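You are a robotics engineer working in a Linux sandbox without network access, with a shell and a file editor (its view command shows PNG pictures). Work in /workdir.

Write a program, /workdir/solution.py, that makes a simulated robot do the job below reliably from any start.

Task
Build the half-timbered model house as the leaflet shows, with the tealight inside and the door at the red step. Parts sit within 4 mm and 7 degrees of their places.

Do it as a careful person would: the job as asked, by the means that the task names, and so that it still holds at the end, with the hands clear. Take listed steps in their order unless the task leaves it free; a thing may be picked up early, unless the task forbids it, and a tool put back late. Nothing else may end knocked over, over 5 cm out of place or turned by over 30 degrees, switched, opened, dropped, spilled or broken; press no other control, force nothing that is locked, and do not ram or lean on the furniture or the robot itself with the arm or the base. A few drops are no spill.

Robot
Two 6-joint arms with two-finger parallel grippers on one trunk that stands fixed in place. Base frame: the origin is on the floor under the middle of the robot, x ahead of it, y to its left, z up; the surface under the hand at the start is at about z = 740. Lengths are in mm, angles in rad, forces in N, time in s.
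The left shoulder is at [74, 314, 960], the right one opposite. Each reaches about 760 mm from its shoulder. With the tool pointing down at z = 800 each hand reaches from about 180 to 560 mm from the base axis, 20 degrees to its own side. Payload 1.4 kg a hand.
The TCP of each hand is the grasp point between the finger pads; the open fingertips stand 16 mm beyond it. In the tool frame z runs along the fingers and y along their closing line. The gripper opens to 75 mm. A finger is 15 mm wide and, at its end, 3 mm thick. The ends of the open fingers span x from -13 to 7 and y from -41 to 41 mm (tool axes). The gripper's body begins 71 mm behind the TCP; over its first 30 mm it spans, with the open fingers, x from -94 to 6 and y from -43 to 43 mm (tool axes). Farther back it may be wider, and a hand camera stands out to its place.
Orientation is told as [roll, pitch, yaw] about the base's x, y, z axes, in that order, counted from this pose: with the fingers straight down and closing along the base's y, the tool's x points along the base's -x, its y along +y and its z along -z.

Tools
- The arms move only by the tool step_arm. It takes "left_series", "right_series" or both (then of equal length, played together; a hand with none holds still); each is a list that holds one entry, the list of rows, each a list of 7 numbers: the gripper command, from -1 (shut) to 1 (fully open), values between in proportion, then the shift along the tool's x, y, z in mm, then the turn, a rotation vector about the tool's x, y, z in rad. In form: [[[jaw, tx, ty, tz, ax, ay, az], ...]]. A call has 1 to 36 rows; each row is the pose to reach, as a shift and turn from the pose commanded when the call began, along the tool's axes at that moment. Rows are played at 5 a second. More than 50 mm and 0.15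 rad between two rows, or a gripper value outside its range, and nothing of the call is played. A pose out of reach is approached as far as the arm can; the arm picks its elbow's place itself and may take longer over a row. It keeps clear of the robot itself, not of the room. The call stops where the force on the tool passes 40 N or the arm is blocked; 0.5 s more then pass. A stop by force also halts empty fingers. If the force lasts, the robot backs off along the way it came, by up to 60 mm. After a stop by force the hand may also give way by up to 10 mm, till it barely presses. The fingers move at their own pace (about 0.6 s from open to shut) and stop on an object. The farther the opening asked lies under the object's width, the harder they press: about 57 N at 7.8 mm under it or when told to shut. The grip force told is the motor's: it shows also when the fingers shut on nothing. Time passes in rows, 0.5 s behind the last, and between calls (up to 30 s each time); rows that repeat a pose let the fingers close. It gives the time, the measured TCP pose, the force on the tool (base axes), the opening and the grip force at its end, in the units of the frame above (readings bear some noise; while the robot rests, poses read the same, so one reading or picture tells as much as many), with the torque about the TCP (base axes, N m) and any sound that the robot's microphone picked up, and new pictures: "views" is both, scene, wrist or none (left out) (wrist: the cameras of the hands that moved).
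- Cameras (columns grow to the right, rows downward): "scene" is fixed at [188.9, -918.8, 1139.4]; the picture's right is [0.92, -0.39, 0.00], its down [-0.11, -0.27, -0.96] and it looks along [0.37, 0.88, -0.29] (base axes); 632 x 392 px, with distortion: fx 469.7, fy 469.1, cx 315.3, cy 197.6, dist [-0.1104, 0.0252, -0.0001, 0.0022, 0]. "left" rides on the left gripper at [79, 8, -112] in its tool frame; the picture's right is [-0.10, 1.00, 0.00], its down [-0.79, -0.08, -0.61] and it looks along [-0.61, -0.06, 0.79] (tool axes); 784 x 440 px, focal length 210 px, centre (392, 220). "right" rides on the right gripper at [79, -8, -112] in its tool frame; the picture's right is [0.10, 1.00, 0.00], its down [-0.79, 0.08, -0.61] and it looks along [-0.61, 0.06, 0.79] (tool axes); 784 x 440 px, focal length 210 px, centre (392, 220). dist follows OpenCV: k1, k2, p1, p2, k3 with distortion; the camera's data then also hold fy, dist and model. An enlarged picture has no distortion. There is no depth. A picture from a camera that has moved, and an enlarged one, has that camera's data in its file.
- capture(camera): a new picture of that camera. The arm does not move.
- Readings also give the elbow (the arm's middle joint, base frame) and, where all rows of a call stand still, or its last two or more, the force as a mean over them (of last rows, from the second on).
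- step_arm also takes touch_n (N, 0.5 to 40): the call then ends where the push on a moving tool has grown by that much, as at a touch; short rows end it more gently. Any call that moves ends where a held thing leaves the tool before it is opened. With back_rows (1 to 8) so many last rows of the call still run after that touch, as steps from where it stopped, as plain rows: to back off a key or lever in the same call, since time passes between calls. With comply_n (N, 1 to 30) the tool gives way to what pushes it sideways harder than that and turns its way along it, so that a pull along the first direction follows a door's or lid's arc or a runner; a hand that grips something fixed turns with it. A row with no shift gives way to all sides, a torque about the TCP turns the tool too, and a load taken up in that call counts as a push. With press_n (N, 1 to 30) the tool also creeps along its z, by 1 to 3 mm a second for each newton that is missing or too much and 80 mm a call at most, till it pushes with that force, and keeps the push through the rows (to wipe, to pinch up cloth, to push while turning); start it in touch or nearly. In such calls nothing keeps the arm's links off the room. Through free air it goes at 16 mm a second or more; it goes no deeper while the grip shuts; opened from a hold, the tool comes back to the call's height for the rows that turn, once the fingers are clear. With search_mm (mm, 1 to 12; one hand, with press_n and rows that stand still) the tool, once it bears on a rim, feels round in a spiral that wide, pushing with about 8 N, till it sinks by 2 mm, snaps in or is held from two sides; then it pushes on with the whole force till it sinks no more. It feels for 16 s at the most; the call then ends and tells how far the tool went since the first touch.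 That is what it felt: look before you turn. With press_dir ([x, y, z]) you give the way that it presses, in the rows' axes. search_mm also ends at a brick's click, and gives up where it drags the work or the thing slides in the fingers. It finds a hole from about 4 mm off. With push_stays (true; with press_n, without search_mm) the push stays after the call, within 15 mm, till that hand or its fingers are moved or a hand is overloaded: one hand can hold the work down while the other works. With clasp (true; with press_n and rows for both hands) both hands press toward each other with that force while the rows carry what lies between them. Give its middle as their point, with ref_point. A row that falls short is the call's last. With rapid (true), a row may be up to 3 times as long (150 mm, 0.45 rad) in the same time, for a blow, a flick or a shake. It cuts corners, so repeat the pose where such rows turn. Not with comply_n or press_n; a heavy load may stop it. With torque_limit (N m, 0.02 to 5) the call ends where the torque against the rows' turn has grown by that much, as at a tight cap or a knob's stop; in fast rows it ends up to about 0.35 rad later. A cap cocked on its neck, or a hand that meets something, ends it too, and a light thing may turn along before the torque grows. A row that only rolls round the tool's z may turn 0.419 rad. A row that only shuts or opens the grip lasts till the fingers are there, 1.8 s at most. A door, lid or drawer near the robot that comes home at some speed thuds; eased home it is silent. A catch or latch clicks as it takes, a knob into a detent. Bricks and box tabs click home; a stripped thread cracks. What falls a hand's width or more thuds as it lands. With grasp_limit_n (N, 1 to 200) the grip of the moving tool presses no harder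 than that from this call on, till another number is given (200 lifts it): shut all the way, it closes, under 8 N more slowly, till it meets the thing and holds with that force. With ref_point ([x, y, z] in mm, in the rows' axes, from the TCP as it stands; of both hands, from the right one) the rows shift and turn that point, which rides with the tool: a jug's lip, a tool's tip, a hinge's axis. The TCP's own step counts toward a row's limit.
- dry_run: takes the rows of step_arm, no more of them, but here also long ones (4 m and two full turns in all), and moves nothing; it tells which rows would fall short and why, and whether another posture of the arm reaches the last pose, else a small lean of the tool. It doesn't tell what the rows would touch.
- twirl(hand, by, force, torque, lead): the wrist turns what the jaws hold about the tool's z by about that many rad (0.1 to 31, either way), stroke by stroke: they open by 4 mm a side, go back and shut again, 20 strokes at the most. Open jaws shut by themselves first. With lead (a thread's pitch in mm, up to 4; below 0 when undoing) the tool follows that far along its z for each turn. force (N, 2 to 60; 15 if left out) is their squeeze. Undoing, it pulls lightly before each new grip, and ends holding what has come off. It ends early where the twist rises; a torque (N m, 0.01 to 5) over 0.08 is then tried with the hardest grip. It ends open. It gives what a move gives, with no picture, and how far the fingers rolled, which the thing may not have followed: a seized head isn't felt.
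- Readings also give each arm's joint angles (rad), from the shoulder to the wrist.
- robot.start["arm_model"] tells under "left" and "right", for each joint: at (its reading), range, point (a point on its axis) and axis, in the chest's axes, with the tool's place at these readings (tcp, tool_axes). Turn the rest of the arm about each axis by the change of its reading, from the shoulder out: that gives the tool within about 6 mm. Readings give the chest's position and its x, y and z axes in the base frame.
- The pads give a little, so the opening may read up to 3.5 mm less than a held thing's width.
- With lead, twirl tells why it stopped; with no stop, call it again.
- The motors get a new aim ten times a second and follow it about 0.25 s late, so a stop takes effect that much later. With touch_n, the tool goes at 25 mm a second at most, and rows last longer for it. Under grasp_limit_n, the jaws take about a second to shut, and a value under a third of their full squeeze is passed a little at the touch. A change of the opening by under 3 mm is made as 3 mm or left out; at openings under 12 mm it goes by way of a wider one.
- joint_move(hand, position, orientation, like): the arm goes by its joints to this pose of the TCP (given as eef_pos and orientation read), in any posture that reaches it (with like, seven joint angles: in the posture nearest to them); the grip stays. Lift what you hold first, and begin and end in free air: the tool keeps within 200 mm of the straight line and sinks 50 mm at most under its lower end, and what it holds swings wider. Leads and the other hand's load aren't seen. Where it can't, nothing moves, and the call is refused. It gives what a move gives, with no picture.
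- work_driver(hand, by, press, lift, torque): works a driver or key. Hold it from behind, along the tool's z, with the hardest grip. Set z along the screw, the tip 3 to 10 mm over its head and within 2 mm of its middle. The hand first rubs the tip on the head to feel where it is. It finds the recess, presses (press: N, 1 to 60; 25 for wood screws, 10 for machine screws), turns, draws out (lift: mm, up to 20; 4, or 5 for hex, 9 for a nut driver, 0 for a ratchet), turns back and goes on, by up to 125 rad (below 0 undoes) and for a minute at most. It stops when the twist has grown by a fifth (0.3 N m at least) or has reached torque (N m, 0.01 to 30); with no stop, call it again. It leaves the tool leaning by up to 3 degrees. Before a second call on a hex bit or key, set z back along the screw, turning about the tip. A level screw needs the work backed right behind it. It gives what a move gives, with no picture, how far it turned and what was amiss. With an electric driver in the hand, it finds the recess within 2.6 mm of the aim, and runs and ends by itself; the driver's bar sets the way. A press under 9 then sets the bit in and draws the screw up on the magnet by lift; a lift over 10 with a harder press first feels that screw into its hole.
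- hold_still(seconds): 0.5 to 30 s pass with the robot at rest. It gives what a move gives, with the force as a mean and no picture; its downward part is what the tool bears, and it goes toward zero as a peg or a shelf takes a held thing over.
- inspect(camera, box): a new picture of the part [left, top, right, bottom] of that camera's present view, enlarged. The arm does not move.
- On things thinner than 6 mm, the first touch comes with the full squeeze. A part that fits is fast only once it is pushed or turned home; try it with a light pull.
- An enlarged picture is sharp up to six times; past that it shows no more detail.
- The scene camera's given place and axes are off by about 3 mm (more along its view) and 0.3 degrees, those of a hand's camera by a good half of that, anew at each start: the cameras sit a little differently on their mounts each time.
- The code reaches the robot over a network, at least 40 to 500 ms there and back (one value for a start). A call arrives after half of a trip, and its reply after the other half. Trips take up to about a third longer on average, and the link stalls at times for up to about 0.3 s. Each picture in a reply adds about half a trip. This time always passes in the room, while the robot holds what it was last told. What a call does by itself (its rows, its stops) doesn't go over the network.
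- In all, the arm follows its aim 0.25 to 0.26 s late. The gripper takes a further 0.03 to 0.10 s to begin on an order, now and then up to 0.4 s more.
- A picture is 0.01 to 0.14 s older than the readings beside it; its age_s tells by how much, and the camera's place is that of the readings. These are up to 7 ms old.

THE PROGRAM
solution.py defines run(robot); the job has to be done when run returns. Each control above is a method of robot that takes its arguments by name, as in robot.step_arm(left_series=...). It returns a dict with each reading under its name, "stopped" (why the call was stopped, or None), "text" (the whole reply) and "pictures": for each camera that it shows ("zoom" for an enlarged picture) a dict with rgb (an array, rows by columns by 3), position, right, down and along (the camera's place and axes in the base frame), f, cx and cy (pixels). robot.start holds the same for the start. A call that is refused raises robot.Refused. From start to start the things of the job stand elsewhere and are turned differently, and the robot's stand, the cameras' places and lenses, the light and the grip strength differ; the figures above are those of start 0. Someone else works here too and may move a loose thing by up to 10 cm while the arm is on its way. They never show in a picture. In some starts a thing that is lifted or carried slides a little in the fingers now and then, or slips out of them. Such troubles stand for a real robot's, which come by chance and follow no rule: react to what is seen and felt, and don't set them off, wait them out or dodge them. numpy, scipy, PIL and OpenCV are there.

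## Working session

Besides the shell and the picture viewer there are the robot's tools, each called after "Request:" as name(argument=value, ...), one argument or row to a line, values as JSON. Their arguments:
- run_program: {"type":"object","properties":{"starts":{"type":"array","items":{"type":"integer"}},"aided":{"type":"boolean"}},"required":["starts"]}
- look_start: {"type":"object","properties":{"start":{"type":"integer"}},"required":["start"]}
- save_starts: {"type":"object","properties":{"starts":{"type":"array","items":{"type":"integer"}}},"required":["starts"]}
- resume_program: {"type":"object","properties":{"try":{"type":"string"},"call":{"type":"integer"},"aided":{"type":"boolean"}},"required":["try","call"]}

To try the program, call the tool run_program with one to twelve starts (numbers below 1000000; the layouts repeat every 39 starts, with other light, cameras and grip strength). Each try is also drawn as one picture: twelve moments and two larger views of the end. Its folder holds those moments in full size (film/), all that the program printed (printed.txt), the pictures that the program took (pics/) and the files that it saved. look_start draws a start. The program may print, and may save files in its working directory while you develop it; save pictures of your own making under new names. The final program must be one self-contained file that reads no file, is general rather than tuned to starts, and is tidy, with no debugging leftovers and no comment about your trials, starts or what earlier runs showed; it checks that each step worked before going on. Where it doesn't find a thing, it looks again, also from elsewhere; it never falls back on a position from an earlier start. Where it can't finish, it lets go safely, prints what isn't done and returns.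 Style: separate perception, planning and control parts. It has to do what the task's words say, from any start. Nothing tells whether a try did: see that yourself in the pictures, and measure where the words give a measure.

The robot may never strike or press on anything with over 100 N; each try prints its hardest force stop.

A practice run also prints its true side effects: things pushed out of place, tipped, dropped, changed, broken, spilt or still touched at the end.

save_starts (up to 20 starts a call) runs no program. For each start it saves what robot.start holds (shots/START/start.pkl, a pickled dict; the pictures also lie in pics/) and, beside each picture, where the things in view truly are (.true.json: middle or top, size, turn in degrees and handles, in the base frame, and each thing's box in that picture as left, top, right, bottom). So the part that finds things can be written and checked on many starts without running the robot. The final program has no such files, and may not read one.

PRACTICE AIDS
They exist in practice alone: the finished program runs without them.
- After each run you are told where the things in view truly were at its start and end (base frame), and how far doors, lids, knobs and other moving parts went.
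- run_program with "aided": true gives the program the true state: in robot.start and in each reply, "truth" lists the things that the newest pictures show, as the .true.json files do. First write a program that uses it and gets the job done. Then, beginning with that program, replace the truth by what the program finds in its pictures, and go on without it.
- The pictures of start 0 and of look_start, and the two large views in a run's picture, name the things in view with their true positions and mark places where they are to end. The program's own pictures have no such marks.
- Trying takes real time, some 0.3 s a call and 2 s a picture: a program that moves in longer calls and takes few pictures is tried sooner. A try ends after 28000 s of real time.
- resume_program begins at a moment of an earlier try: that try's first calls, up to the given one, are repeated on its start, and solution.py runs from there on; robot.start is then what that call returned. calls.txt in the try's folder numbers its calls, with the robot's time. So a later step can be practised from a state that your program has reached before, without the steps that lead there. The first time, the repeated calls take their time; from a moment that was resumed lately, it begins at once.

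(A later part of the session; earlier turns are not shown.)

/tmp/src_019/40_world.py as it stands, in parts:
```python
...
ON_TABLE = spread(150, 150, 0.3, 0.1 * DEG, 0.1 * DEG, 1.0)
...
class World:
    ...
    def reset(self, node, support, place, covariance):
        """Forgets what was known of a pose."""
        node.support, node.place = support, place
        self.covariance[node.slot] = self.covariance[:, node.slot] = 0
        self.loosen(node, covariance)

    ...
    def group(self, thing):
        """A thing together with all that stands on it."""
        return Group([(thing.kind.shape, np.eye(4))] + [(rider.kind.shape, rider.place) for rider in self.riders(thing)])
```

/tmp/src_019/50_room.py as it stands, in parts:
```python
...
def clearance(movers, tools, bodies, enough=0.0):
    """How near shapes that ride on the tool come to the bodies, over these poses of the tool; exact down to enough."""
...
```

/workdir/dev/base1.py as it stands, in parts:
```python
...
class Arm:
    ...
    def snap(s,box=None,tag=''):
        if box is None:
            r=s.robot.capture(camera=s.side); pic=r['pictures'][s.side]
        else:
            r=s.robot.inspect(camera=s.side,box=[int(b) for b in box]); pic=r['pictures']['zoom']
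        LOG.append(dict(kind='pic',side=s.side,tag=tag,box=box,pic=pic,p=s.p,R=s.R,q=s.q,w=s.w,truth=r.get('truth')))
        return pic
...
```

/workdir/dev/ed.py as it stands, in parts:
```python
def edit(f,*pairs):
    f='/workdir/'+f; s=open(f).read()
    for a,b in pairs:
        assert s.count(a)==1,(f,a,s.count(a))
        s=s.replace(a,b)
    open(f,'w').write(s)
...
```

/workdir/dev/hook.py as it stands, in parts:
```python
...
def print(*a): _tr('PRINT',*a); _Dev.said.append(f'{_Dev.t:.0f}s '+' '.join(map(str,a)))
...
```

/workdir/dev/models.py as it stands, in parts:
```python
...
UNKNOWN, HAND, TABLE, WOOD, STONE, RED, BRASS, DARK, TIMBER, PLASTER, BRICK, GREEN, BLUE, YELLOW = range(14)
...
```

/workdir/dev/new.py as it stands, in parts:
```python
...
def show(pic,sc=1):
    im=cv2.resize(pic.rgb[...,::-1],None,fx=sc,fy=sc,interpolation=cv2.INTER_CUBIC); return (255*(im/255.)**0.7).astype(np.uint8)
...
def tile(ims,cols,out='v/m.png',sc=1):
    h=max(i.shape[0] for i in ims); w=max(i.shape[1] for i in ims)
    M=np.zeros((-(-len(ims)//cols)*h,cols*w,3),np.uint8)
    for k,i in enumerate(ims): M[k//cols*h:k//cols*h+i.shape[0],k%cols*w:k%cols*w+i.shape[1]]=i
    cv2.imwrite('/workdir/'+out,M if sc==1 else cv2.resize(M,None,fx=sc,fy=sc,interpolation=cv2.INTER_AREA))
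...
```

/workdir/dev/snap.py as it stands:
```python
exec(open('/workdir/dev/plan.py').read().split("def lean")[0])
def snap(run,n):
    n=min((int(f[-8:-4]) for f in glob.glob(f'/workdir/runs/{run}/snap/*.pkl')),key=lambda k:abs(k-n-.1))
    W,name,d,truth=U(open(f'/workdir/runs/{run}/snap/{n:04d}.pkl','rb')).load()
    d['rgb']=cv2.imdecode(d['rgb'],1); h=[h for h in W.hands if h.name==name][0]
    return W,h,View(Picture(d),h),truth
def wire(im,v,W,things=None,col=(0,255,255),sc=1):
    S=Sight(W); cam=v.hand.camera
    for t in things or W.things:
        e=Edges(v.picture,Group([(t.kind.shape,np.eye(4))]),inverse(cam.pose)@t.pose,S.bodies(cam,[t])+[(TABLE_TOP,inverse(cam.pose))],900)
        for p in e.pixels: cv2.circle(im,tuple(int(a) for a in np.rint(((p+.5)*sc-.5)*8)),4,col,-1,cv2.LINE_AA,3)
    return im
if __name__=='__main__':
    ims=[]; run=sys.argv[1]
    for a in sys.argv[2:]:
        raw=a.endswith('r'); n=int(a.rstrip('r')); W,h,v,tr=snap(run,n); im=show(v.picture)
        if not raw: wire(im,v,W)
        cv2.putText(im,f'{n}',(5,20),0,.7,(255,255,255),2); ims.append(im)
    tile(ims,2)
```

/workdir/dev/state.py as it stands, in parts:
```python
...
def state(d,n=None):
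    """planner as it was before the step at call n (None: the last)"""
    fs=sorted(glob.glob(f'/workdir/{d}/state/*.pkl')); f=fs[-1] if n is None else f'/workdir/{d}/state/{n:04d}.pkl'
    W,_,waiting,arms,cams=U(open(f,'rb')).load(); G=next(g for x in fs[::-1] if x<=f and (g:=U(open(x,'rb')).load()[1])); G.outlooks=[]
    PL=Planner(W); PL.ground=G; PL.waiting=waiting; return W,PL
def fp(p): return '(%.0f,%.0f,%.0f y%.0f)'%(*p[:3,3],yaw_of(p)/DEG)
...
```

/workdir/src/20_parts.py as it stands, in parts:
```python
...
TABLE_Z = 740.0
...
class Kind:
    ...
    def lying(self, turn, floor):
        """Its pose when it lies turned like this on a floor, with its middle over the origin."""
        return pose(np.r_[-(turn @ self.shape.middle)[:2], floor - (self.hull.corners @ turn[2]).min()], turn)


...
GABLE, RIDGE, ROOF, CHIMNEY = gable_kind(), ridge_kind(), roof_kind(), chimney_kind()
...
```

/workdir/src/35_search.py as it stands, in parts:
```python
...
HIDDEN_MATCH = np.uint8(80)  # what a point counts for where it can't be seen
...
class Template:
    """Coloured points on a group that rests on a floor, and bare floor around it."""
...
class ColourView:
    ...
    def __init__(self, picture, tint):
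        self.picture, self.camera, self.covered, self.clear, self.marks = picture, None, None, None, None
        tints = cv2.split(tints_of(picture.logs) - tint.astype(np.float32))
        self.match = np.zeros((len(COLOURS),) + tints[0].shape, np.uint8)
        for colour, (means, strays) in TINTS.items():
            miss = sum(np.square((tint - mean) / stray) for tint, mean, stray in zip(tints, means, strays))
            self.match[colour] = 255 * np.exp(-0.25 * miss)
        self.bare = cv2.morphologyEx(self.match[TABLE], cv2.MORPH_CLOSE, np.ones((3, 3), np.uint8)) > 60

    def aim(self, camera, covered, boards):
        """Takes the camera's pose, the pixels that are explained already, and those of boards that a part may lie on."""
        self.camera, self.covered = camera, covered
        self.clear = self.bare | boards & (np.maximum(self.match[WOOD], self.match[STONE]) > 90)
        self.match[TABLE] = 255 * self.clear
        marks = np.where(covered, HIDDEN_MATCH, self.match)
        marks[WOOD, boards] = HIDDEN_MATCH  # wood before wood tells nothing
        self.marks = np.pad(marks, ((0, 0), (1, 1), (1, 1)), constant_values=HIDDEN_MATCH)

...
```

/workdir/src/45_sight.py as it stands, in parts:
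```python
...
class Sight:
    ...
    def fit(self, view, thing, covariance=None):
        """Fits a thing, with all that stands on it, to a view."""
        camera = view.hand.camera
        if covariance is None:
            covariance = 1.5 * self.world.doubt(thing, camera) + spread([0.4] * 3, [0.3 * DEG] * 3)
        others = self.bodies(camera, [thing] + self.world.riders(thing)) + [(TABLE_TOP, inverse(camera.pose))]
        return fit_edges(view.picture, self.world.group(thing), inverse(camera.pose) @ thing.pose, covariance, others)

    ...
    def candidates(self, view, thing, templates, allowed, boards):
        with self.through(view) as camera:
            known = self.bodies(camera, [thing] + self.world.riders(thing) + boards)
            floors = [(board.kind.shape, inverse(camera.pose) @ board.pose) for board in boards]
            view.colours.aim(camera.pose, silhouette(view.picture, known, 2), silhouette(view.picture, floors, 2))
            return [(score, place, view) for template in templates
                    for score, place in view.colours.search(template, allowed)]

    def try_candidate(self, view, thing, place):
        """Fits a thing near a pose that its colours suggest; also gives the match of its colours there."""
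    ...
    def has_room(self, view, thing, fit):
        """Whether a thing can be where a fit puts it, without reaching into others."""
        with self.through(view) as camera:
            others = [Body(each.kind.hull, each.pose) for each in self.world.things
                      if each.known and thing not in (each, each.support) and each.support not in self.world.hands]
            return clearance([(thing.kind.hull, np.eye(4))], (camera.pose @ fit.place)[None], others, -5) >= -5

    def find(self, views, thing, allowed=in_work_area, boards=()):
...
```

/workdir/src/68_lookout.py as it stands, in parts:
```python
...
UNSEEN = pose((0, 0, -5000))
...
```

View /workdir/v/m.png

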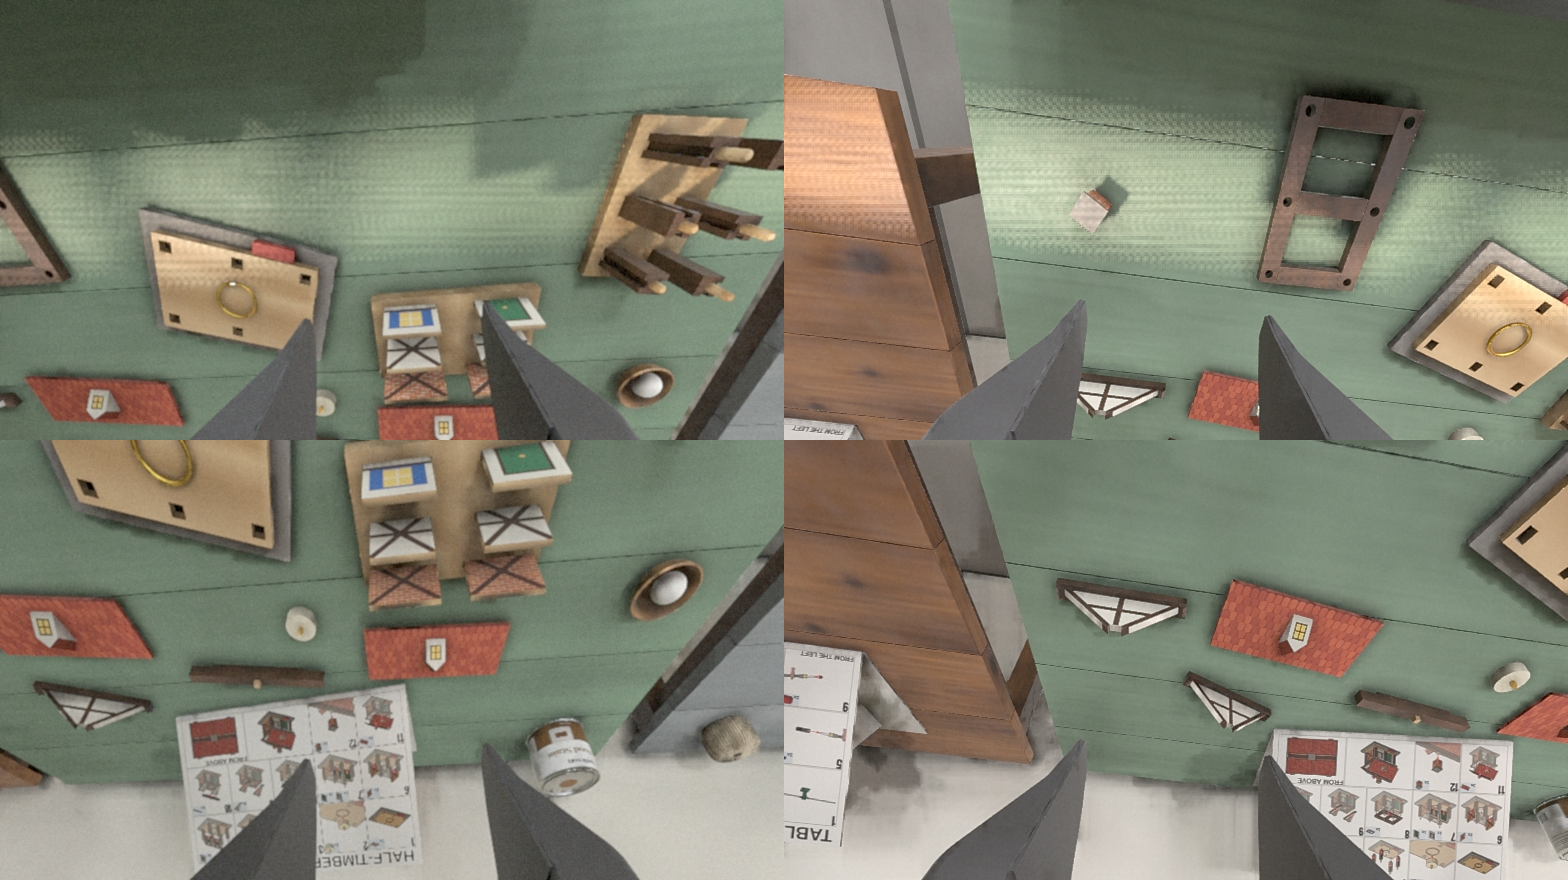

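```bash
cd /workdir && sed -n 1,252p src/20_parts.py
```

```text
# ======================================================================
# The kit: what each part looks like, where it can be held, where it goes
# ======================================================================

COLOURS = {
    "unknown": (0, 0, 0), "hand": (30, 30, 30), "table": (70, 86, 64), "wood": (150, 115, 76),
    "stone": (82, 77, 71), "red": (108, 40, 31), "brass": (110, 78, 20), "dark": (14, 11, 9),
    "timber": (52, 37, 29), "plaster": (135, 130, 118), "brick": (104, 62, 45),
    "green": (40, 80, 55), "blue": (38, 67, 117), "yellow": (157, 137, 71), "wax": (135, 129, 111),
}
(UNKNOWN, HAND, TABLE, WOOD, STONE, RED, BRASS, DARK, TIMBER, PLASTER, BRICK, GREEN, BLUE,
 YELLOW, WAX) = range(len(COLOURS))

TABLE_Z = 740.0
BOARD_Z = 24.0
FRAME_Z = BOARD_Z + 78.0
GABLE_Z = FRAME_Z + 15.0
RIDGE_Z = GABLE_Z + 66.0
CHIMNEY_Z = RIDGE_Z + 22.0
SOCKETS = [(x, y) for x in (-75, 0, 75) for y in (-45, 45)]
ROOT_HALF = np.sqrt(0.5)
MAKESHIFT = 3.1


class Kind:
    """A kind of thing.

    A hold is a pad point, the closing direction, the width and a cost; from MAKESHIFT on, it only does
    for moving the thing about the table. A shove is the point where a fingertip goes, the way that it
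    pushes, the height of the wall that it meets, and how high up that wall it may touch. The falls
    are the turns by which the thing can come to lie on a side, and the slack is how far the closing
    fingers can turn it on the table.
    """

    def __init__(self, name, solids, hull=None, turns=1, holds=(), depth=0.0, stand=0.0, weight=0.2, shoves=(), falls=(),
                 slack=30 * DEG):
        self.name, self.weight, self.shoves, self.falls, self.slack = name, weight, shoves, falls, slack
        self.shape = Shape(solids, round_about_z=turns > 4)
        self.hull = self.shape if hull is None else Shape(hull)
        self.turns = [flat_pose(0, 0, 0, 2 * np.pi * k / turns) for k in range(turns)]
        self.holds = holds
        self.depth = depth  # how far it is guided, along its own z, on the way into its place
        self.stand = stand  # height of its origin over the table when it stands upright
        self.slender = bool(falls) and self.hull.high[2] > 60
        self.leanings = [rot_exp(rot_log(falls[0]) * share) for share in (0.28, 0.5, 0.84) if self.slender]

    def lying(self, turn, floor):
        """Its pose when it lies turned like this on a floor, with its middle over the origin."""
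        return pose(np.r_[-(turn @ self.shape.middle)[:2], floor - (self.hull.corners @ turn[2]).min()], turn)


def bar(a, b, width):
    """The outline of a strip between two points."""
    a, b = np.array(a, float), np.array(b, float)
    side = unit(np.array([a[1] - b[1], b[0] - a[0]])) * width / 2
    return [a - side, b - side, b + side, a + side]


def shoves_around(half_x, half_y, along_x, along_y, floor, wall, highest=np.inf, askew=(0.0,)):
    """Shoves against the four walls of a rectangle."""
    return [(point, heading + turn, wall, highest) for turn in askew for s in (-1, 1) for point, heading in
            [((x, s * half_y, floor), -s * np.pi / 2) for x in along_x]
            + [((s * half_x, y, floor), (s + 1) * np.pi / 2) for y in along_y]]


def side_falls(count):
    return [rot_y(np.pi / 2) @ rot_z(k * np.pi / 2) for k in range(count)]


def shallow_holds(z, aside, width, cost):
    """Holds near each face of a square upright, for the fingertips alone."""
    return [((-s * aside * np.sin(angle), s * aside * np.cos(angle), z), angle, width, cost)
            for angle in (0, np.pi / 2) for s in (-1, 1)]


def plinth_kind():
    hull = [block(-104.5, 104.5, -74.6, 74.6, 0, 12, STONE), block(-88, 88, -58, 58, 12, BOARD_Z, WOOD),
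            block(-59.8, -15.2, -72.8, -58, 12, 20.5, RED)]
    outer, inner = circle(22.8, sides=14), circle(20, sides=14)
    ring = [prism([outer[k - 1], outer[k], inner[k], inner[k - 1]], BOARD_Z, 27.3, BRASS) for k in range(14)]
    holes = [block(x - 6.45, x + 6.45, y - 6.45, y + 6.45, BOARD_Z - 0.3, BOARD_Z + 0.02, DARK)
             for x, y in SOCKETS]
    shoves = [(point, *rest) for point, *rest in shoves_around(88, 58, (-73, -40, 0, 40, 73), (-43, 0, 43), 12, 12, askew=(-0.2, 0.2))
              if not (point[1] == -58 and -70 < point[0] < -5)]
    return Kind("plinth", hull + ring + holes, hull + [prism(circle(23.1, sides=8), BOARD_Z, 28, BRASS)],
                weight=12.0, shoves=shoves)


def tealight_kind():
    body = prism(circle(19, sides=32), 0, 18.2, WAX)
    flame = [taper(circle(2.9, sides=10), circle(3.9, sides=10), 18.2, 22.5, BRASS),
             taper(circle(3.9, sides=10), circle(1.1, sides=10), 22.5, 32.5, BRASS)]
    hull = [prism(circle(18.8, sides=12), 0, 18.2, WAX), block(-3.5, 3.5, -3.5, 3.5, 18.2, 33, BRASS)]
    holds = [((0, 0, z), angle, 38, cost) for angle in np.arange(12) * np.pi / 12
             for z, cost in ((16.0, 0.0), (19.0, 0.6))]
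    shoves = [((-19 * np.cos(angle), -19 * np.sin(angle), 9), angle, 9, 9) for angle in np.arange(24) * np.pi / 12]
    return Kind("tealight", [body] + flame, hull, 12, holds, 3.0, shoves=shoves, falls=side_falls(1), slack=0.0)


def post_kind(name, peg, corner):
    if corner:
        body = [(-10, 6, -10, 6), (6, 10, -10, -3.6), (-10, -3.6, 6, 10), (3.6, 10, 3.6, 10)]
    else:
        body = [(-6, 6, -3.6, 3.6), (-10, 10, 3.6, 10), (-10, 10, -10, -3.6)]
    tenon = block(-5.8, 5.8, -5.8, 5.8, -11, 0, TIMBER)
    top = 78 + peg
    solids = [block(*sides, 0, 78, TIMBER) for sides in body] + [
        tenon, prism(circle(3.9, sides=12), 78, top - 2, WOOD),
        taper(circle(3.9, sides=12), circle(2.7, sides=12), top - 2, top, WOOD)]
    hull = [block(-10, 10, -10, 10, 0, 78, TIMBER), tenon, prism(circle(4, sides=6), 78, top, WOOD)]
    holds = [((0, 0, z), angle, 20, cost) for angle in (0, np.pi / 2) for z, cost in ((60, 0.0), (68, 0.2))]
    holds += shallow_holds(60, 5, 20, 1.5)
    return Kind(name, solids, hull, 1 if corner else 2, holds, 11.0, 11.0, falls=side_falls(4 if corner else 2))


def panel_kind(name, half, ground, prints):
    solids = [block(-half, half, -2.98, 2.98, 0, 77, WOOD), block(0.02 - half, half - 0.02, -3, 3, 0.02, 76.98, ground)]
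    solids += [prism(outline, -3.01 - 0.01 * k, 3.01 + 0.01 * k, colour, 1)
               for k, (outline, colour) in enumerate(prints)]
    holds = [((x, 0, z), np.pi / 2, 6, abs(x) / 40 + cost) for x in (0, -8, 8, -15, 15)
             for z, cost in ((62, 0.0), (69, 0.4))]
    holds += [((0, y, z), 0, 2 * half, MAKESHIFT) for y in (-8.5, 8.5) for z in (44, 64) if 2 * half < 65]
    return Kind(name, solids, [block(-half, half, -3, 3, 0, 77, ground)], 2, holds, 78.0, falls=[rot_x(np.pi / 2)])


def braces(half):
    return [(bar((-half * side, 2.5), (half * side, 74.5), 6.8), TIMBER) for side in (-1, 1)]


def frame_kind():
    beams = [block(-85, 85, 35, 55, 0, 14.8, TIMBER), block(-85, 85, -55, -35, 0, 14.8, TIMBER)]
    beams += [block(x - 10, x + 10, -35, 35, 0, 14.8, TIMBER) for x in (-75, 0, 75)]
    holes = [prism(circle(4.75, x, y, 12), 14.5, 14.82, DARK) for x, y in SOCKETS]
    holds = [((0, y, z), 0, 20, abs(y) / 20 + cost) for y in (0, -12, 12) for z, cost in ((11.5, 0.0), (14.5, 0.6))]
    shoves = shoves_around(85, 55, (-65, 0, 65), (-35, 35), 2, 13) + shoves_around(-65, -35, (-37, 37), (0,), 2, 13)
    return Kind("timber frame", beams + holes, beams, 2, holds, 25.0, weight=1.1, shoves=shoves)


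def gable_kind():
    beam = block(-10, 10, -80, 80, 0, 12, TIMBER)
    wall = prism([(-70, 12), (70, 12), (16, 66), (-16, 66)], -4, 4, PLASTER, 0)
    extras, prints = [], [rectangle(-3.6, 3.6, 12, 65.98), rectangle(-40, 40, 34, 39.8)]
    for s in (-1, 1):
        extras.append(prism([(7.7 * s, 66), (16 * s, 66), (7.7 * s, 74.1)], -4, 4, TIMBER, 0))
        extras.append(prism([(70.7 * s, 12), (80 * s, 12), (76.3 * s, 17.6)], -6, 6, TIMBER, 0))
        prints.append([(60.3 * s, 12), (69.9 * s, 12), (15.9 * s, 65.98), (6.3 * s, 65.98)])
    prints = [prism(outline, -4.02, 4.02, TIMBER, 0) for outline in prints]
    holds = [((0, y, z), 0, 8, cost) for y, z, cost in ((0, 50, 0.0), (0, 58, 0.3), (-20, 48, 0.9), (20, 48, 0.9))]
    shoves = shoves_around(10, 80, (0,), (-74, 74), 2, 16, 9)
    return Kind("gable", [beam, wall] + extras + prints, [beam, wall] + extras, 2, holds, 10.0, weight=0.7, shoves=shoves, slack=45 * DEG)


def ridge_kind():
    hull = [block(-100, 100, -6.9, 6.9, 0, 22, TIMBER),
            taper(rectangle(-69, 69, -6.8, 6.8), rectangle(-70.4, 70.4, -6.8, 6.8), -6, 0, TIMBER),
            block(-3.8, 3.8, -3.8, 3.8, 22, 31.7, WOOD)]
    holds = [((0, 0, z), np.pi / 2, 13.8, cost) for z, cost in ((12, 0.0), (17, 0.3))]
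    holds += [((x, 0, 15), np.pi / 2, 13.8, 1.6) for x in (-30, 30)]
    holds += [((x, 0, 17), np.pi / 2, 13.8, 2.6) for x in (-50, 50)]
    holds += [((0, 0, z), 0, 7.6, MAKESHIFT) for z in (32, 34.5)]
    shoves = shoves_around(0, 6.9, (-60, -30, 30, 60), (), -4, 26, 6) + shoves_around(100, 6.9, (-88, 88), (0,), 2, 20, 12)
    return Kind("ridge beam", hull, hull, 2, holds, 8.1, 6.0, 0.5, shoves, slack=45 * DEG)


def roof_kind():
    def at(x, up, back=0.0):
        """A point of the dormer, up its front and back from it."""
        return x, -25.6 + ROOT_HALF * (up + back), 6 + ROOT_HALF * (up - back)

    def pane(half, low, high, proud, colour):
        outline = rectangle(-half, half, low, high)
        return Solid([at(*p, -proud) for p in outline], [at(*p, 0.2) for p in outline], colour)

    front = [(-13.1, 29.5), (13.1, 29.5), (0, 41.6)]
    hull = [block(-100, 100, -42.95, 42.95, 0, 6, RED),
            prism([at(0, 0)[1:], at(0, 29.5)[1:], at(0, 29.5, 29.5)[1:]], -13.1, 13.1, PLASTER, 0),
            Solid([at(*p, 0.05) for p in front], [at(*p, p[1]) for p in front], RED)]
    hull += [block(x - 4, x + 4, -26, 26, -5, 0, WOOD) for x in (-65.5, 65.5)]
    prints = [Solid([at(*p) for p in front], [at(*p, 0.05) for p in front], PLASTER),
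              pane(7.8, 7.7, 27.4, 0.02, TIMBER), pane(6.0, 9.5, 25.6, 0.04, YELLOW)]
    holds = [((0, -4.7, z), 0, 26.2, cost) for z, cost in ((16.5, 0.0), (19, 0.4), (21, 1.0))]
    shoves = shoves_around(100, 43, (-85, -45, 45, 85), (-28, 0, 28), -2, 8, askew=(-0.2, 0.2))
    return Kind("roof half", hull + prints, hull, 1, holds, 7.5, 5.0, 0.9, shoves)


def chimney_kind():
    solids = [block(-11.8, 11.8, -11.8, 11.8, 0, 34.5, BRICK), block(-13.7, 13.7, -13.7, 13.7, 34.5, 37.5, STONE)]
    holds = [((0, 0, z), angle, 27.4, cost) for angle in (0, np.pi / 2) for z, cost in ((31, 0.0), (36, 0.3))]
    return Kind("chimney", solids, solids, 4, holds + shallow_holds(37, 9, 27.4, 1.0), 9.7, weight=0.1,
                shoves=shoves_around(12, 12, (-4, 4), (-4, 4), 6, 31, 6), falls=side_falls(1))


PLINTH, TEALIGHT, FRAME = plinth_kind(), tealight_kind(), frame_kind()
GABLE, RIDGE, ROOF, CHIMNEY = gable_kind(), ridge_kind(), roof_kind(), chimney_kind()
CORNER_POST, WALL_POST = post_kind("corner post", 25, True), post_kind("wall post", 13, False)
PLASTER_PANEL = panel_kind("plaster panel", 30.9, PLASTER,
                           braces(28.5) + [(rectangle(-30.85, 30.85, 35.4, 41.6), TIMBER)])
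BRICK_PANEL = panel_kind("brick panel", 38.45, BRICK, braces(36))
DOOR_PANEL = panel_kind("door panel", 30.9, PLASTER,
                        [(rectangle(-21, 21, 0.1, 66.7), TIMBER), (rectangle(-18, 18, 0.1, 63.4), GREEN)])
WINDOW_PANEL = panel_kind("window panel", 30.9, PLASTER,
                          [(rectangle(-24.7, 24.7, 25.5, 64), BLUE), (rectangle(-12.5, 12.5, 28.5, 61.5), YELLOW),
                           (rectangle(-30.85, 30.85, 20.5, 25.5), TIMBER)])
POST_RACK = Kind("post rack", [block(-75, 75, -48, 48, 0, 16.7, WOOD)])
PANEL_RACK = Kind("panel rack", [block(-100, 100, -61, 61, 0, 16.7, WOOD)])
RACK_DEPTH = 13.0
BOARD_TOPS = {POST_RACK: 16.7, PANEL_RACK: 16.7, PLINTH: BOARD_Z}
LOPSIDED = (PLINTH, ROOF, POST_RACK)  # these look nearly the same when turned half round
TABLE_TOP = Shape([block(-3000, 3000, -3000, 3000, TABLE_Z - 30, TABLE_Z, TABLE)])

RACKED = {
    POST_RACK: [(kind, flat_pose(x, y, 17, yaw * DEG)) for kind, x, y, yaw in (
        (CORNER_POST, -52, 26, 0), (CORNER_POST, 0, 26, -90), (CORNER_POST, 52, 26, 0),
        (CORNER_POST, -52, -26, -90), (WALL_POST, 0, -26, 0), (WALL_POST, 52, -26, -90))],
    PANEL_RACK: [(kind, pose((x, y, 4))) for kind, x, y in (
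        (DOOR_PANEL, -54, -46), (WINDOW_PANEL, 54, -46), (PLASTER_PANEL, -54, 0),
        (PLASTER_PANEL, 54, 0), (BRICK_PANEL, -54, 46), (BRICK_PANEL, 54, 46))],
}


def roof_seat(yaw):
    """A roof half lies on the gables' slopes with its eave against their stops."""
    eave = pose((0, -70.3, GABLE_Z + 11.7), rot_x(45 * DEG))
    return flat_pose(0, 0, 0, yaw) @ eave @ pose((0, 42.95, 0))


# The parts that a part rests on, and the points on them that decide where it goes.
CARRIERS = {
    GABLE: (FRAME, [(x, y, 15) for x, y in SOCKETS]),
    RIDGE: (GABLE, [(0, 0, 66)]),
    ROOF: (GABLE, [(0, 0, 45)]),
    CHIMNEY: (RIDGE, [(-4, 0, 28), (4, 0, 28)]),
}
PEG_TOPS = (103.0, 91.0)  # a panel passes these on its way down to the grooves
ENTRY_SHIFTS = {ROOF: (0.0, 2.2)}  # where the way in lies beside the place itself
SIDE_PLAY = {ROOF: 2.7}  # farther aside than this, a runner rides on a gable

# The leaflet's steps: the parts of each, with their places on the plinth.
LEAFLET = [
    [(TEALIGHT, pose((0, 0, BOARD_Z)))],
    [(CORNER_POST, flat_pose(x, y, BOARD_Z, yaw * DEG))
     for x, y, yaw in ((-75, -45, 0), (75, -45, 90), (75, 45, 180), (-75, 45, -90))],
    [(WALL_POST, pose((0, y, BOARD_Z))) for y in (-45, 45)],
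    [(PLASTER_PANEL, pose((x, 45, BOARD_Z))) for x in (-37.5, 37.5)],
    [(BRICK_PANEL, flat_pose(x, 0, BOARD_Z, 90 * DEG)) for x in (-75, 75)],
    [(WINDOW_PANEL, pose((37.5, -45, BOARD_Z))), (DOOR_PANEL, pose((-37.5, -45, BOARD_Z)))],
    [(FRAME, pose((0, 0, FRAME_Z)))],
    [(GABLE, pose((x, 0, GABLE_Z))) for x in (-75, 75)],
    [(RIDGE, pose((0, 0, RIDGE_Z)))],
    [(ROOF, roof_seat(yaw)) for yaw in (0, np.pi)],
    [(CHIMNEY, pose((0, 0, CHIMNEY_Z)))],
]
```

```bash
cd /workdir && cat > /tmp/t38.py <<'E'
exec(open('/workdir/dev/state.py').read())
import sys
ims=[]
for n in (6,12,14,17,19,22,24,27):
    W,h,v,tr=snap('017_start38',n)
    W1,PL=state('runs/017_start38',29)
    h1=[x for x in W1.hands if x.name==h.name][0]; v.hand=h1; W=W1
    t=[t for t in W.things if t.kind is CHIMNEY][0]
    S=Sight(W)
    tpl=[Template(W.group(t),CHIMNEY.lying(np.eye(3),TABLE_Z),2*np.pi/len(CHIMNEY.turns))]
    for al in (in_work_area, lambda p: np.hypot(p[:,0]-355,p[:,1]+380)<50):
      c=S.candidates(v,t,tpl,al,[])
      out=[]
      for sc,pl,_ in c[:3]:
        f=S.try_candidate(v,t,pl); out.append(f'{sc:.2f} {fp(pl)} q{f.quality:.2f} n{f.count}')
      print(n,h.name,out)
    W.reset(t,None,UNSEEN,ON_TABLE)
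    ims.append(show(v.picture))
tile(ims,3)
E
python /tmp/t38.py 2>&1 | tail -n 40
```

```text
6 right ['0.64 (419,-516,740 y155) q0.14 n84', '0.63 (407,-516,740 y156) q0.14 n84', '0.63 (448,-517,740 y157) q0.15 n76']
6 right ['0.39 (334,-395,740 y131) q0.90 n76', '0.34 (336,-393,740 y155) q0.90 n76', '0.31 (332,-391,740 y19) q0.91 n73']
12 right ['0.61 (519,-508,740 y65) q0.06 n182', '0.61 (511,-504,740 y-144) q0.06 n137', '0.59 (526,-504,740 y-141) q0.07 n142']
12 right []
14 right ['0.52 (939,-206,740 y-178) q0.12 n56', '0.50 (940,-190,740 y-176) q0.19 n47', '0.49 (949,-199,740 y-177) q0.13 n75']
14 right []
17 left ['0.51 (929,-279,740 y137) q0.12 n69', '0.49 (927,-301,740 y46) q0.13 n80', '0.49 (922,-289,740 y46) q0.15 n59']
17 left []
19 left ['0.41 (566,618,740 y-74) q0.35 n128', '0.41 (566,616,740 y-112) q0.39 n118', '0.40 (567,616,740 y-49) q0.34 n130']
19 left []
22 right ['0.53 (411,-487,740 y101) q0.22 n90', '0.52 (398,-476,740 y-80) q0.20 n97', '0.51 (426,-489,740 y104) q0.13 n96']
22 right ['0.49 (338,-387,740 y60) q0.75 n134', '0.44 (338,-389,740 y33) q0.75 n136', '0.43 (337,-383,740 y-84) q0.32 n164']
24 right ['0.33 (331,34,740 y180) q0.29 n122', '0.32 (333,27,740 y-151) q0.25 n147', '0.30 (324,24,740 y-126) q0.30 n165']
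24 right []
27 left ['0.29 (371,-101,740 y21) q0.29 n120', '0.29 (236,-104,740 y47) q0.28 n148', '0.29 (310,-102,740 y142) q0.24 n111']
27 left []
```

```bash
cd /workdir && cat src/47_ground.py && cat src/40_world.py
```

```text
# ======================================================================
# Perception: where the table is, and what stands on it apart from the kit
# ======================================================================

CELL = 5.0
MAP_LOW = np.array([-300.0, -1000.0])
MAP_SIZE = np.array([280, 400])
MAP_POINTS = MAP_LOW + CELL * (np.stack(np.indices(MAP_SIZE), -1) + 0.5)
FAR_SIDE = 680.0  # beyond this, what isn't seen to be clear counts as taken


def cells_of(points):
    return np.clip(((points[..., :2] - MAP_LOW) / CELL).astype(int), 0, MAP_SIZE - 1)


def look_up(field, points):
    cells = cells_of(points)
    return field[cells[..., 0], cells[..., 1]]


def disc(radius):
    return cv2.getStructuringElement(cv2.MORPH_ELLIPSE, (2 * round(radius / CELL) + 1,) * 2)


def distance_within(mask):
    """How far each cell of a mask lies from the nearest one outside it."""
    return CELL * cv2.distanceTransform(np.uint8(mask), cv2.DIST_L2, 5)


class Ground:
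    """The table's outline, and the heights that foreign things on it may have."""

    def __init__(self, sight, views):
        self.outlooks, self.inland, self.heights = [], None, None
        self.add(sight, views)

    def add(self, sight, views):
        self.outlooks += [self.outlook(sight, view) for view in views]
        clear = self.seen_through(MAP_POINTS, TABLE_Z)
        _, patches, stats, _ = cv2.connectedComponentsWithStats(cv2.erode(np.uint8(clear), disc(15)))
        table = np.argwhere(np.isin(patches, 1 + np.flatnonzero(stats[1:, 4] > 0.2 * stats[1:, 4].max())))
        outline = cv2.fillConvexPoly(np.zeros(MAP_SIZE, np.uint8), cv2.convexHull(np.int32(table[:, ::-1])), 1)
        self.inland = distance_within(outline)

        foreign = ~clear & ((outline > 0) | (MAP_POINTS[..., 0] > FAR_SIDE))
        foreign = cv2.morphologyEx(np.uint8(foreign), cv2.MORPH_OPEN, disc(10)) > 0
        heights = np.minimum(30 + 2.5 * distance_within(foreign), 350)[foreign]
        for level in np.arange(15, 350, 15):
            heights[self.seen_through(MAP_POINTS[foreign], TABLE_Z + level) & (heights > level)] = level
        self.heights = np.full(MAP_SIZE, TABLE_Z, np.float32)
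        self.heights[foreign] += heights

    @staticmethod
    def outlook(sight, view):
        """The pixels that show bare table or a known thing."""
        with sight.through(view) as camera:
            hands = sight.bodies(camera, sight.world.things)
            known = silhouette(view.picture, sight.bodies(camera), 6)
            either = cv2.morphologyEx(np.uint8(view.colours.bare | known), cv2.MORPH_OPEN, np.ones((7, 7), np.uint8))
            lens = Lens(view.picture.f, view.picture.centre, view.picture.size)
            return lens, inverse(camera.pose), (either > 0) & ~silhouette(view.picture, hands, 8)

    def seen_through(self, positions, height):
        free = np.zeros(positions.shape[:-1], bool)
        for lens, back, open_pixels in self.outlooks:
            pixels = lens.project(apply(back, np.insert(positions, 2, height, -1)))
            inside = lens.shows(pixels, 0)
            columns, rows = np.rint(pixels[inside]).astype(int).T
            free[inside] |= open_pixels[rows, columns]
        return free
# ======================================================================
# Perception: one Kalman filter over the arms' errors and the poses of all things
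# ======================================================================

OFFSET_ERROR = np.array([1.5, 3.5, 4.0, 3.0, 2.0, 1.5]) * DEG  # of each joint's reading
FLEX_ERROR = np.array([0.0, 2.0, 2.0, 2.0, 2.0, 0.0]) * DEG  # under the hand's weight
PLAY_ERROR = np.array([0.2, 0.12, 0.12, 0.12, 0.25, 0.25]) * DEG
FIT_FLOOR = spread([0.12] * 3, [0.12 * DEG] * 3)  # what no picture tells better
RANGE_FLOOR = 0.005  # likewise for a distance from the camera, as a share of it
ON_TABLE = spread(150, 150, 0.3, 0.1 * DEG, 0.1 * DEG, 1.0)
FALLEN = spread(150, 150, 3.0, 6 * DEG, 6 * DEG, 1.0)


def stands_on_table(kind, place):
    return place[2, 2] > 0.999 and abs(place[2, 3] - TABLE_Z - kind.stand) < 2


def lying_doubt(kind, place):
    """The doubt about a thing that lies somewhere, in its own axes."""
    axes = adjoint(pose(kind.shape.middle, place[:3, :3].T))
    return axes @ (ON_TABLE if stands_on_table(kind, place) else FALLEN) @ axes.T


class Node:
    """A frame with an uncertain pose on its support: the room (None), a hand or a thing."""

    def __init__(self, support, place, slot):
        self.support, self.place, self.slot = support, place, slot

    @property
    def pose(self):
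        return self.place if self.support is None else self.support.pose @ self.place

    def jacobian(self, size):
        """How the filter's states move the frame, as twists in the base frame."""
        out = np.zeros((6, size)) if self.support is None else self.support.jacobian(size)
        out[:, self.slot] += adjoint(self.pose)
        return out

    def correct(self, change):
        self.place = self.place @ twist_pose(change[self.slot])


class Thing(Node):
    def __init__(self, kind, support, place, slot):
        super().__init__(support, place, slot)
        self.kind, self.seat = kind, None  # its goal, once it is built in
        self.futile = set()  # the shoves that hardly moved it
        self.haunts = []  # the seats that it was last taken from and bound for
        self.fumbles = 0  # the tries to set it down since it was taken

    @property
    def built(self):
        return self.seat is not None

    @property
    def known(self):
        return self.pose[2, 3] > 0


class Hand:
    """An arm's readings, and its offsets, flex and play, which lead from them to the truth."""

    def __init__(self, name, slot):
        self.name, self.side, self.slot = name, 1 if name == "right" else -1, slot
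        self.errors = np.zeros(18)
        self.support = self.camera = self.tint = None
        self.read_joints, self.opening = np.zeros(6), FULL_OPENING

    def loads(self, q):
        """The lever that the hand's weight has on each joint, in 300 mm."""
        points, axes, tool = chain(q, self.side)
        arms = apply(tool, (-44, 0, -110))[..., None, :] - points
        return (arms[..., 0] * axes[..., 1] - arms[..., 1] * axes[..., 0]) / 300

    def effects(self, q):
        """The joint errors that each state causes in this posture."""
        return np.hstack([np.eye(6), np.diag(self.loads(q)), np.eye(6)])

    def error_at(self, q):
        return self.errors[:6] + self.loads(q) * self.errors[6:12] + self.errors[12:]

    def reading_for(self, q):
        """What the joints read when they truly stand at these angles."""
        return q - self.error_at(q - self.error_at(q))

    def update(self):
        self.joints = self.read_joints + self.error_at(self.read_joints)
        self.pose = forward(self.joints, self.side)

    def jacobian(self, size):
        points, axes, _ = chain(self.joints, self.side)
        out = np.zeros((6, size))
        out[:, self.slot] = np.vstack([np.cross(points, axes).T, axes.T]) @ self.effects(self.read_joints)
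        return out

    def correct(self, change):
        self.errors = self.errors + change[self.slot]
        self.update()


class World:
    def __init__(self):
        self.covariance = np.zeros((0, 0))
        self.nodes, self.things, self.hands = [], [], []

    def new_slot(self, covariance):
        size = len(self.covariance)
        self.covariance = np.pad(self.covariance, (0, len(covariance)))
        self.covariance[size:, size:] = covariance
        return slice(size, size + len(covariance))

    def add_hand(self, name):
        hand = Hand(name, None)
        covariance = spread(OFFSET_ERROR, FLEX_ERROR, PLAY_ERROR)
        # The tool is turned by degrees, but displaced by some millimetres only.
        for q in (np.array([0.3, 0.4, 1.4, 1.3, 1.57, 0.0]), np.array([0.0, 0.9, 1.1, 0.7, 1.57, 0.0])):
            shift = tool_jacobian(q, hand.side)[:3] @ hand.effects(q)
            spreading = covariance @ shift.T
            covariance -= spreading @ np.linalg.solve(shift @ spreading + 7.0 ** 2 * np.eye(3), spreading.T)
        hand.slot = self.new_slot(covariance)
        self.nodes.append(hand)
        self.hands.append(hand)
        return hand

    def add_camera(self, support, place, covariance):
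        self.nodes.append(Node(support, place, self.new_slot(covariance)))
        return self.nodes[-1]

    def add_thing(self, kind, support, place, covariance):
        self.things.append(Thing(kind, support, place, self.new_slot(covariance)))
        self.nodes.append(self.things[-1])
        return self.things[-1]

    def take_readings(self, hand, joints, opening):
        """After a move, the play in the joints is in part a new one."""
        travel = np.abs(joints - hand.read_joints)
        if travel.max() > 1e-4:
            kept = np.exp(-travel / 0.5 - 0.15 * np.minimum(travel / 0.004, 1))
            play = np.arange(hand.slot.stop - 6, hand.slot.stop)
            self.covariance[play] *= kept[:, None]
            self.covariance[:, play] *= kept
            self.covariance[play, play] += (1 - kept ** 2) * PLAY_ERROR ** 2
            hand.errors[-6:] *= kept
        hand.read_joints, hand.opening = joints, opening
        hand.update()

    def relative_jacobian(self, node, other):
        """How the states move a frame against another, as twists in the frame itself."""
        size = len(self.covariance)
        return adjoint(inverse(node.pose)) @ (node.jacobian(size) - (0 if other is None else other.jacobian(size)))

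    def doubt(self, node, other):
        jacobian = self.relative_jacobian(node, other)
        return jacobian @ self.covariance @ jacobian.T

    def loosen(self, node, covariance):
        self.covariance[node.slot, node.slot] += covariance

    def reset(self, node, support, place, covariance):
        """Forgets what was known of a pose."""
        node.support, node.place = support, place
        self.covariance[node.slot] = self.covariance[:, node.slot] = 0
        self.loosen(node, covariance)

    def hand_over(self, node, support):
        """Lets a thing ride on another support from now on, where it is."""
        change = np.eye(len(self.covariance))
        change[node.slot] = self.relative_jacobian(node, support)
        node.place = node.pose if support is None else inverse(support.pose) @ node.pose
        node.support = support
        self.covariance = change @ self.covariance @ change.T

    def absorb(self, node, other, place, information, pull=None):
        """Takes in a measurement of a frame's pose in another frame."""
        pull = np.zeros(6) if pull is None else pull
        applied = np.zeros(len(self.covariance))
        for _ in range(4):
            jacobian = self.relative_jacobian(node, other)
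            believed = node.pose if other is None else inverse(other.pose) @ node.pose
            miss = pose_twist(inverse(believed) @ place) + jacobian @ applied
            spreading = self.covariance @ jacobian.T
            gain = spreading @ np.linalg.inv(np.eye(6) + information @ jacobian @ spreading)
            change = gain @ (information @ miss + pull) - applied
            for each in self.nodes:
                each.correct(change)
            applied += change
            if np.abs(jacobian @ change * [1, 1, 1, 100, 100, 100]).max() < 1.5:
                break
        self.covariance -= gain @ information @ spreading.T
        self.covariance = (self.covariance + self.covariance.T) / 2

    def absorb_fit(self, thing, camera, fit):
        """Takes in a fit, no surer than the floor allows about the middle of what was seen."""
        middle = fit.edges.rows[:, :3].mean(0)
        lever, ray = adjoint(pose(middle)), np.r_[RANGE_FLOOR * (middle - inverse(fit.place)[:3, 3]), 0, 0, 0]
        soften = np.linalg.inv(np.eye(6) + fit.information @ lever @ (FIT_FLOOR + np.outer(ray, ray)) @ lever.T)
        self.absorb(thing, camera, fit.place, soften @ fit.information, soften @ fit.pull)

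    def riders(self, support):
        return [thing for thing in self.things if thing.support is support]

    def carriers(self, kind):
        """The built parts on which a kind of part comes to rest."""
        return [thing for thing in self.things if thing.built and kind in CARRIERS and thing.kind is CARRIERS[kind][0]]

    def seat_pose(self, kind, goal):
        """Where a part's goal lies, given how the parts that carry it really stand."""
        carriers = self.carriers(kind) if goal.final else []
        if not carriers:
            return goal.pose
        meant, found = (np.vstack([apply(place, CARRIERS[kind][1]) for place in places])[:, :2] @ (1, 1j)
                        for places in zip(*((each.seat.place, each.place) for each in carriers)))
        turn = np.angle(np.vdot(meant - meant.mean(), found - found.mean()))
        shift = found.mean() - np.exp(1j * turn) * meant.mean()
        return goal.support.pose @ flat_pose(shift.real, shift.imag, 0, turn) @ goal.place

    def group(self, thing):
        """A thing together with all that stands on it."""
        return Group([(thing.kind.shape, np.eye(4))] + [(rider.kind.shape, rider.place) for rider in self.riders(thing)])
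```

```bash
cd /workdir && cat > /tmp/e1.py <<'E'
exec(open('dev/ed.py').read())
edit('src/35_search.py',
('''        self.bare = cv2.morphologyEx(self.match[TABLE], cv2.MORPH_CLOSE, np.ones((3, 3), np.uint8)) > 60
''','''        self.bare = cv2.morphologyEx(self.match[TABLE], cv2.MORPH_CLOSE, np.ones((3, 3), np.uint8)) > 60

    def beyond_table(self, boards):
        """The pixels outside the outline of the bare table and the boards on it."""
        seen = cv2.morphologyEx(np.uint8(self.bare), cv2.MORPH_OPEN, np.ones((13, 13), np.uint8)) | boards
        return cv2.fillConvexPoly(seen, cv2.convexHull(cv2.findNonZero(seen)), 1) == 0 if seen.any() else seen == 0
'''),
('''        self.camera, self.covered = camera, covered
''','''        self.camera, self.covered = camera, covered | self.beyond_table(boards)
'''),
('''        marks = np.where(covered, HIDDEN_MATCH, self.match)
''','''        marks = np.where(self.covered, HIDDEN_MATCH, self.match)
'''))
edit('src/45_sight.py',
('''            return clearance([(thing.kind.hull, np.eye(4))], (camera.pose @ fit.place)[None], others, -5) >= -5
''','''            return clearance([(thing.kind.hull, np.eye(4))], (camera.pose @ fit.place)[None], others, -5) >= -5
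'''))
E
python /tmp/e1.py; cat dev/new.py | head -20; grep -n "def clearance" -A32 src/50_room.py; grep -n "class Body" -A22 src/*.py; grep -n "def depths" -A8 src/10_geometry.py; grep -n "probes" src/10_geometry.py
```

```text
import os; os.environ['OPENBLAS_NUM_THREADS']='1'
import sys,pickle,glob,time,json
import numpy as np; np.set_printoptions(suppress=True,linewidth=180,precision=2)
for f in sorted(glob.glob('/workdir/src/*.py')): exec(compile(open(f).read(),f,'exec'))
def show(pic,sc=1):
    im=cv2.resize(pic.rgb[...,::-1],None,fx=sc,fy=sc,interpolation=cv2.INTER_CUBIC); return (255*(im/255.)**0.7).astype(np.uint8)
def draw(im,e,sc=1):
    if e is None: return im
    for p,k in zip(e.pixels,getattr(e,'match',np.ones(len(e.pixels)))):
        cv2.circle(im,tuple(int(v) for v in np.rint(((p+.5)*sc-.5)*8)),5,(0,255,0) if k>.5 else (255,0,255),-1,cv2.LINE_AA,3)
    return im
def tile(ims,cols,out='v/m.png',sc=1):
    h=max(i.shape[0] for i in ims); w=max(i.shape[1] for i in ims)
    M=np.zeros((-(-len(ims)//cols)*h,cols*w,3),np.uint8)
    for k,i in enumerate(ims): M[k//cols*h:k//cols*h+i.shape[0],k%cols*w:k%cols*w+i.shape[1]]=i
    cv2.imwrite('/workdir/'+out,M if sc==1 else cv2.resize(M,None,fx=sc,fy=sc,interpolation=cv2.INTER_AREA))
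cv2.setNumThreads(1)
36:def clearance(movers, tools, bodies, enough=0.0):
37-    """How near shapes that ride on the tool come to the bodies, over these poses of the tool; exact down to enough."""
38-    least = NEAR
39-    for shape, inner in movers:
40-        places = tools @ inner
41-        corners = apply(places, shape.corners)
42-        low, high = corners.min((0, 1)) - NEAR, corners.max((0, 1)) + NEAR
43-        for body in bodies:
44-            if (body.low < high).all() and (body.high > low).all():
45-                within = body.back @ places
46-                least = min(least, probe_depth(shape, body.shape, within), probe_depth(body.shape, shape, inverse(within)))
47-                if least < enough:
48-                    return least
49-    return least
50-
51-
52-def cover_of(movers):
53-    return np.vstack([apply(inner, shape.cover) for shape, inner in movers])
54-
55-
56-class Body:
57-    """A shape that stands still."""
58-
59-    def __init__(self, shape, place):
60-        self.shape, self.place, self.back = shape, place, inverse(place)
61-        corners = apply(place, shape.corners)
62-        self.low, self.high = corners.min(0), corners.max(0)
63-
64-
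65-class Room:
66-    """What one arm has to keep clear of: exactly near things, and by height maps on the way."""
67-
68-    def __init__(self, hand, floor, bodies, heights=None):
src/50_room.py:56:class Body:
src/50_room.py-57-    """A shape that stands still."""
src/50_room.py-58-
src/50_room.py-59-    def __init__(self, shape, place):
src/50_room.py-60-        self.shape, self.place, self.back = shape, place, inverse(place)
src/50_room.py-61-        corners = apply(place, shape.corners)
src/50_room.py-62-        self.low, self.high = corners.min(0), corners.max(0)
src/50_room.py-63-
src/50_room.py-64-
src/50_room.py-65-class Room:
src/50_room.py-66-    """What one arm has to keep clear of: exactly near things, and by height maps on the way."""
src/50_room.py-67-
src/50_room.py-68-    def __init__(self, hand, floor, bodies, heights=None):
src/50_room.py-69-        self.hand, self.floor, self.bodies = hand, floor, bodies
src/50_room.py-70-        self.heights = floor.copy() if heights is None else heights
src/50_room.py-71-        for body in bodies if heights is None else ():
src/50_room.py-72-            raise_to_top(self.heights, body.shape, body.place)
src/50_room.py-73-
src/50_room.py-74-    def including(self, body):
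src/50_room.py-75-        heights = self.heights.copy()
src/50_room.py-76-        raise_to_top(heights, body.shape, body.place)
src/50_room.py-77-        return Room(self.hand, self.floor, self.bodies + [body], heights)
src/50_room.py-78-
170:    def depths(self, points):
171-        """How far each point lies outside each solid (a lower bound; below 0 inside)."""
172-        heights = points @ self.planes[:, :3].T - self.planes[:, 3]
173-        return np.maximum.reduceat(heights, self.first, axis=1)
174-
175-    def cast(self, origin, rays):
176-        """Where rays first meet the shape, in ray lengths, and the colour there."""
177-        slope = (rays @ self.planes[:, :3].T).astype(np.float32)
178-        slope[np.abs(slope) < 1e-9] = 1e-9
211:    def probes(self):
236:        points = np.vstack([self.corners, self.probes, self.skin[:, :3]])
```

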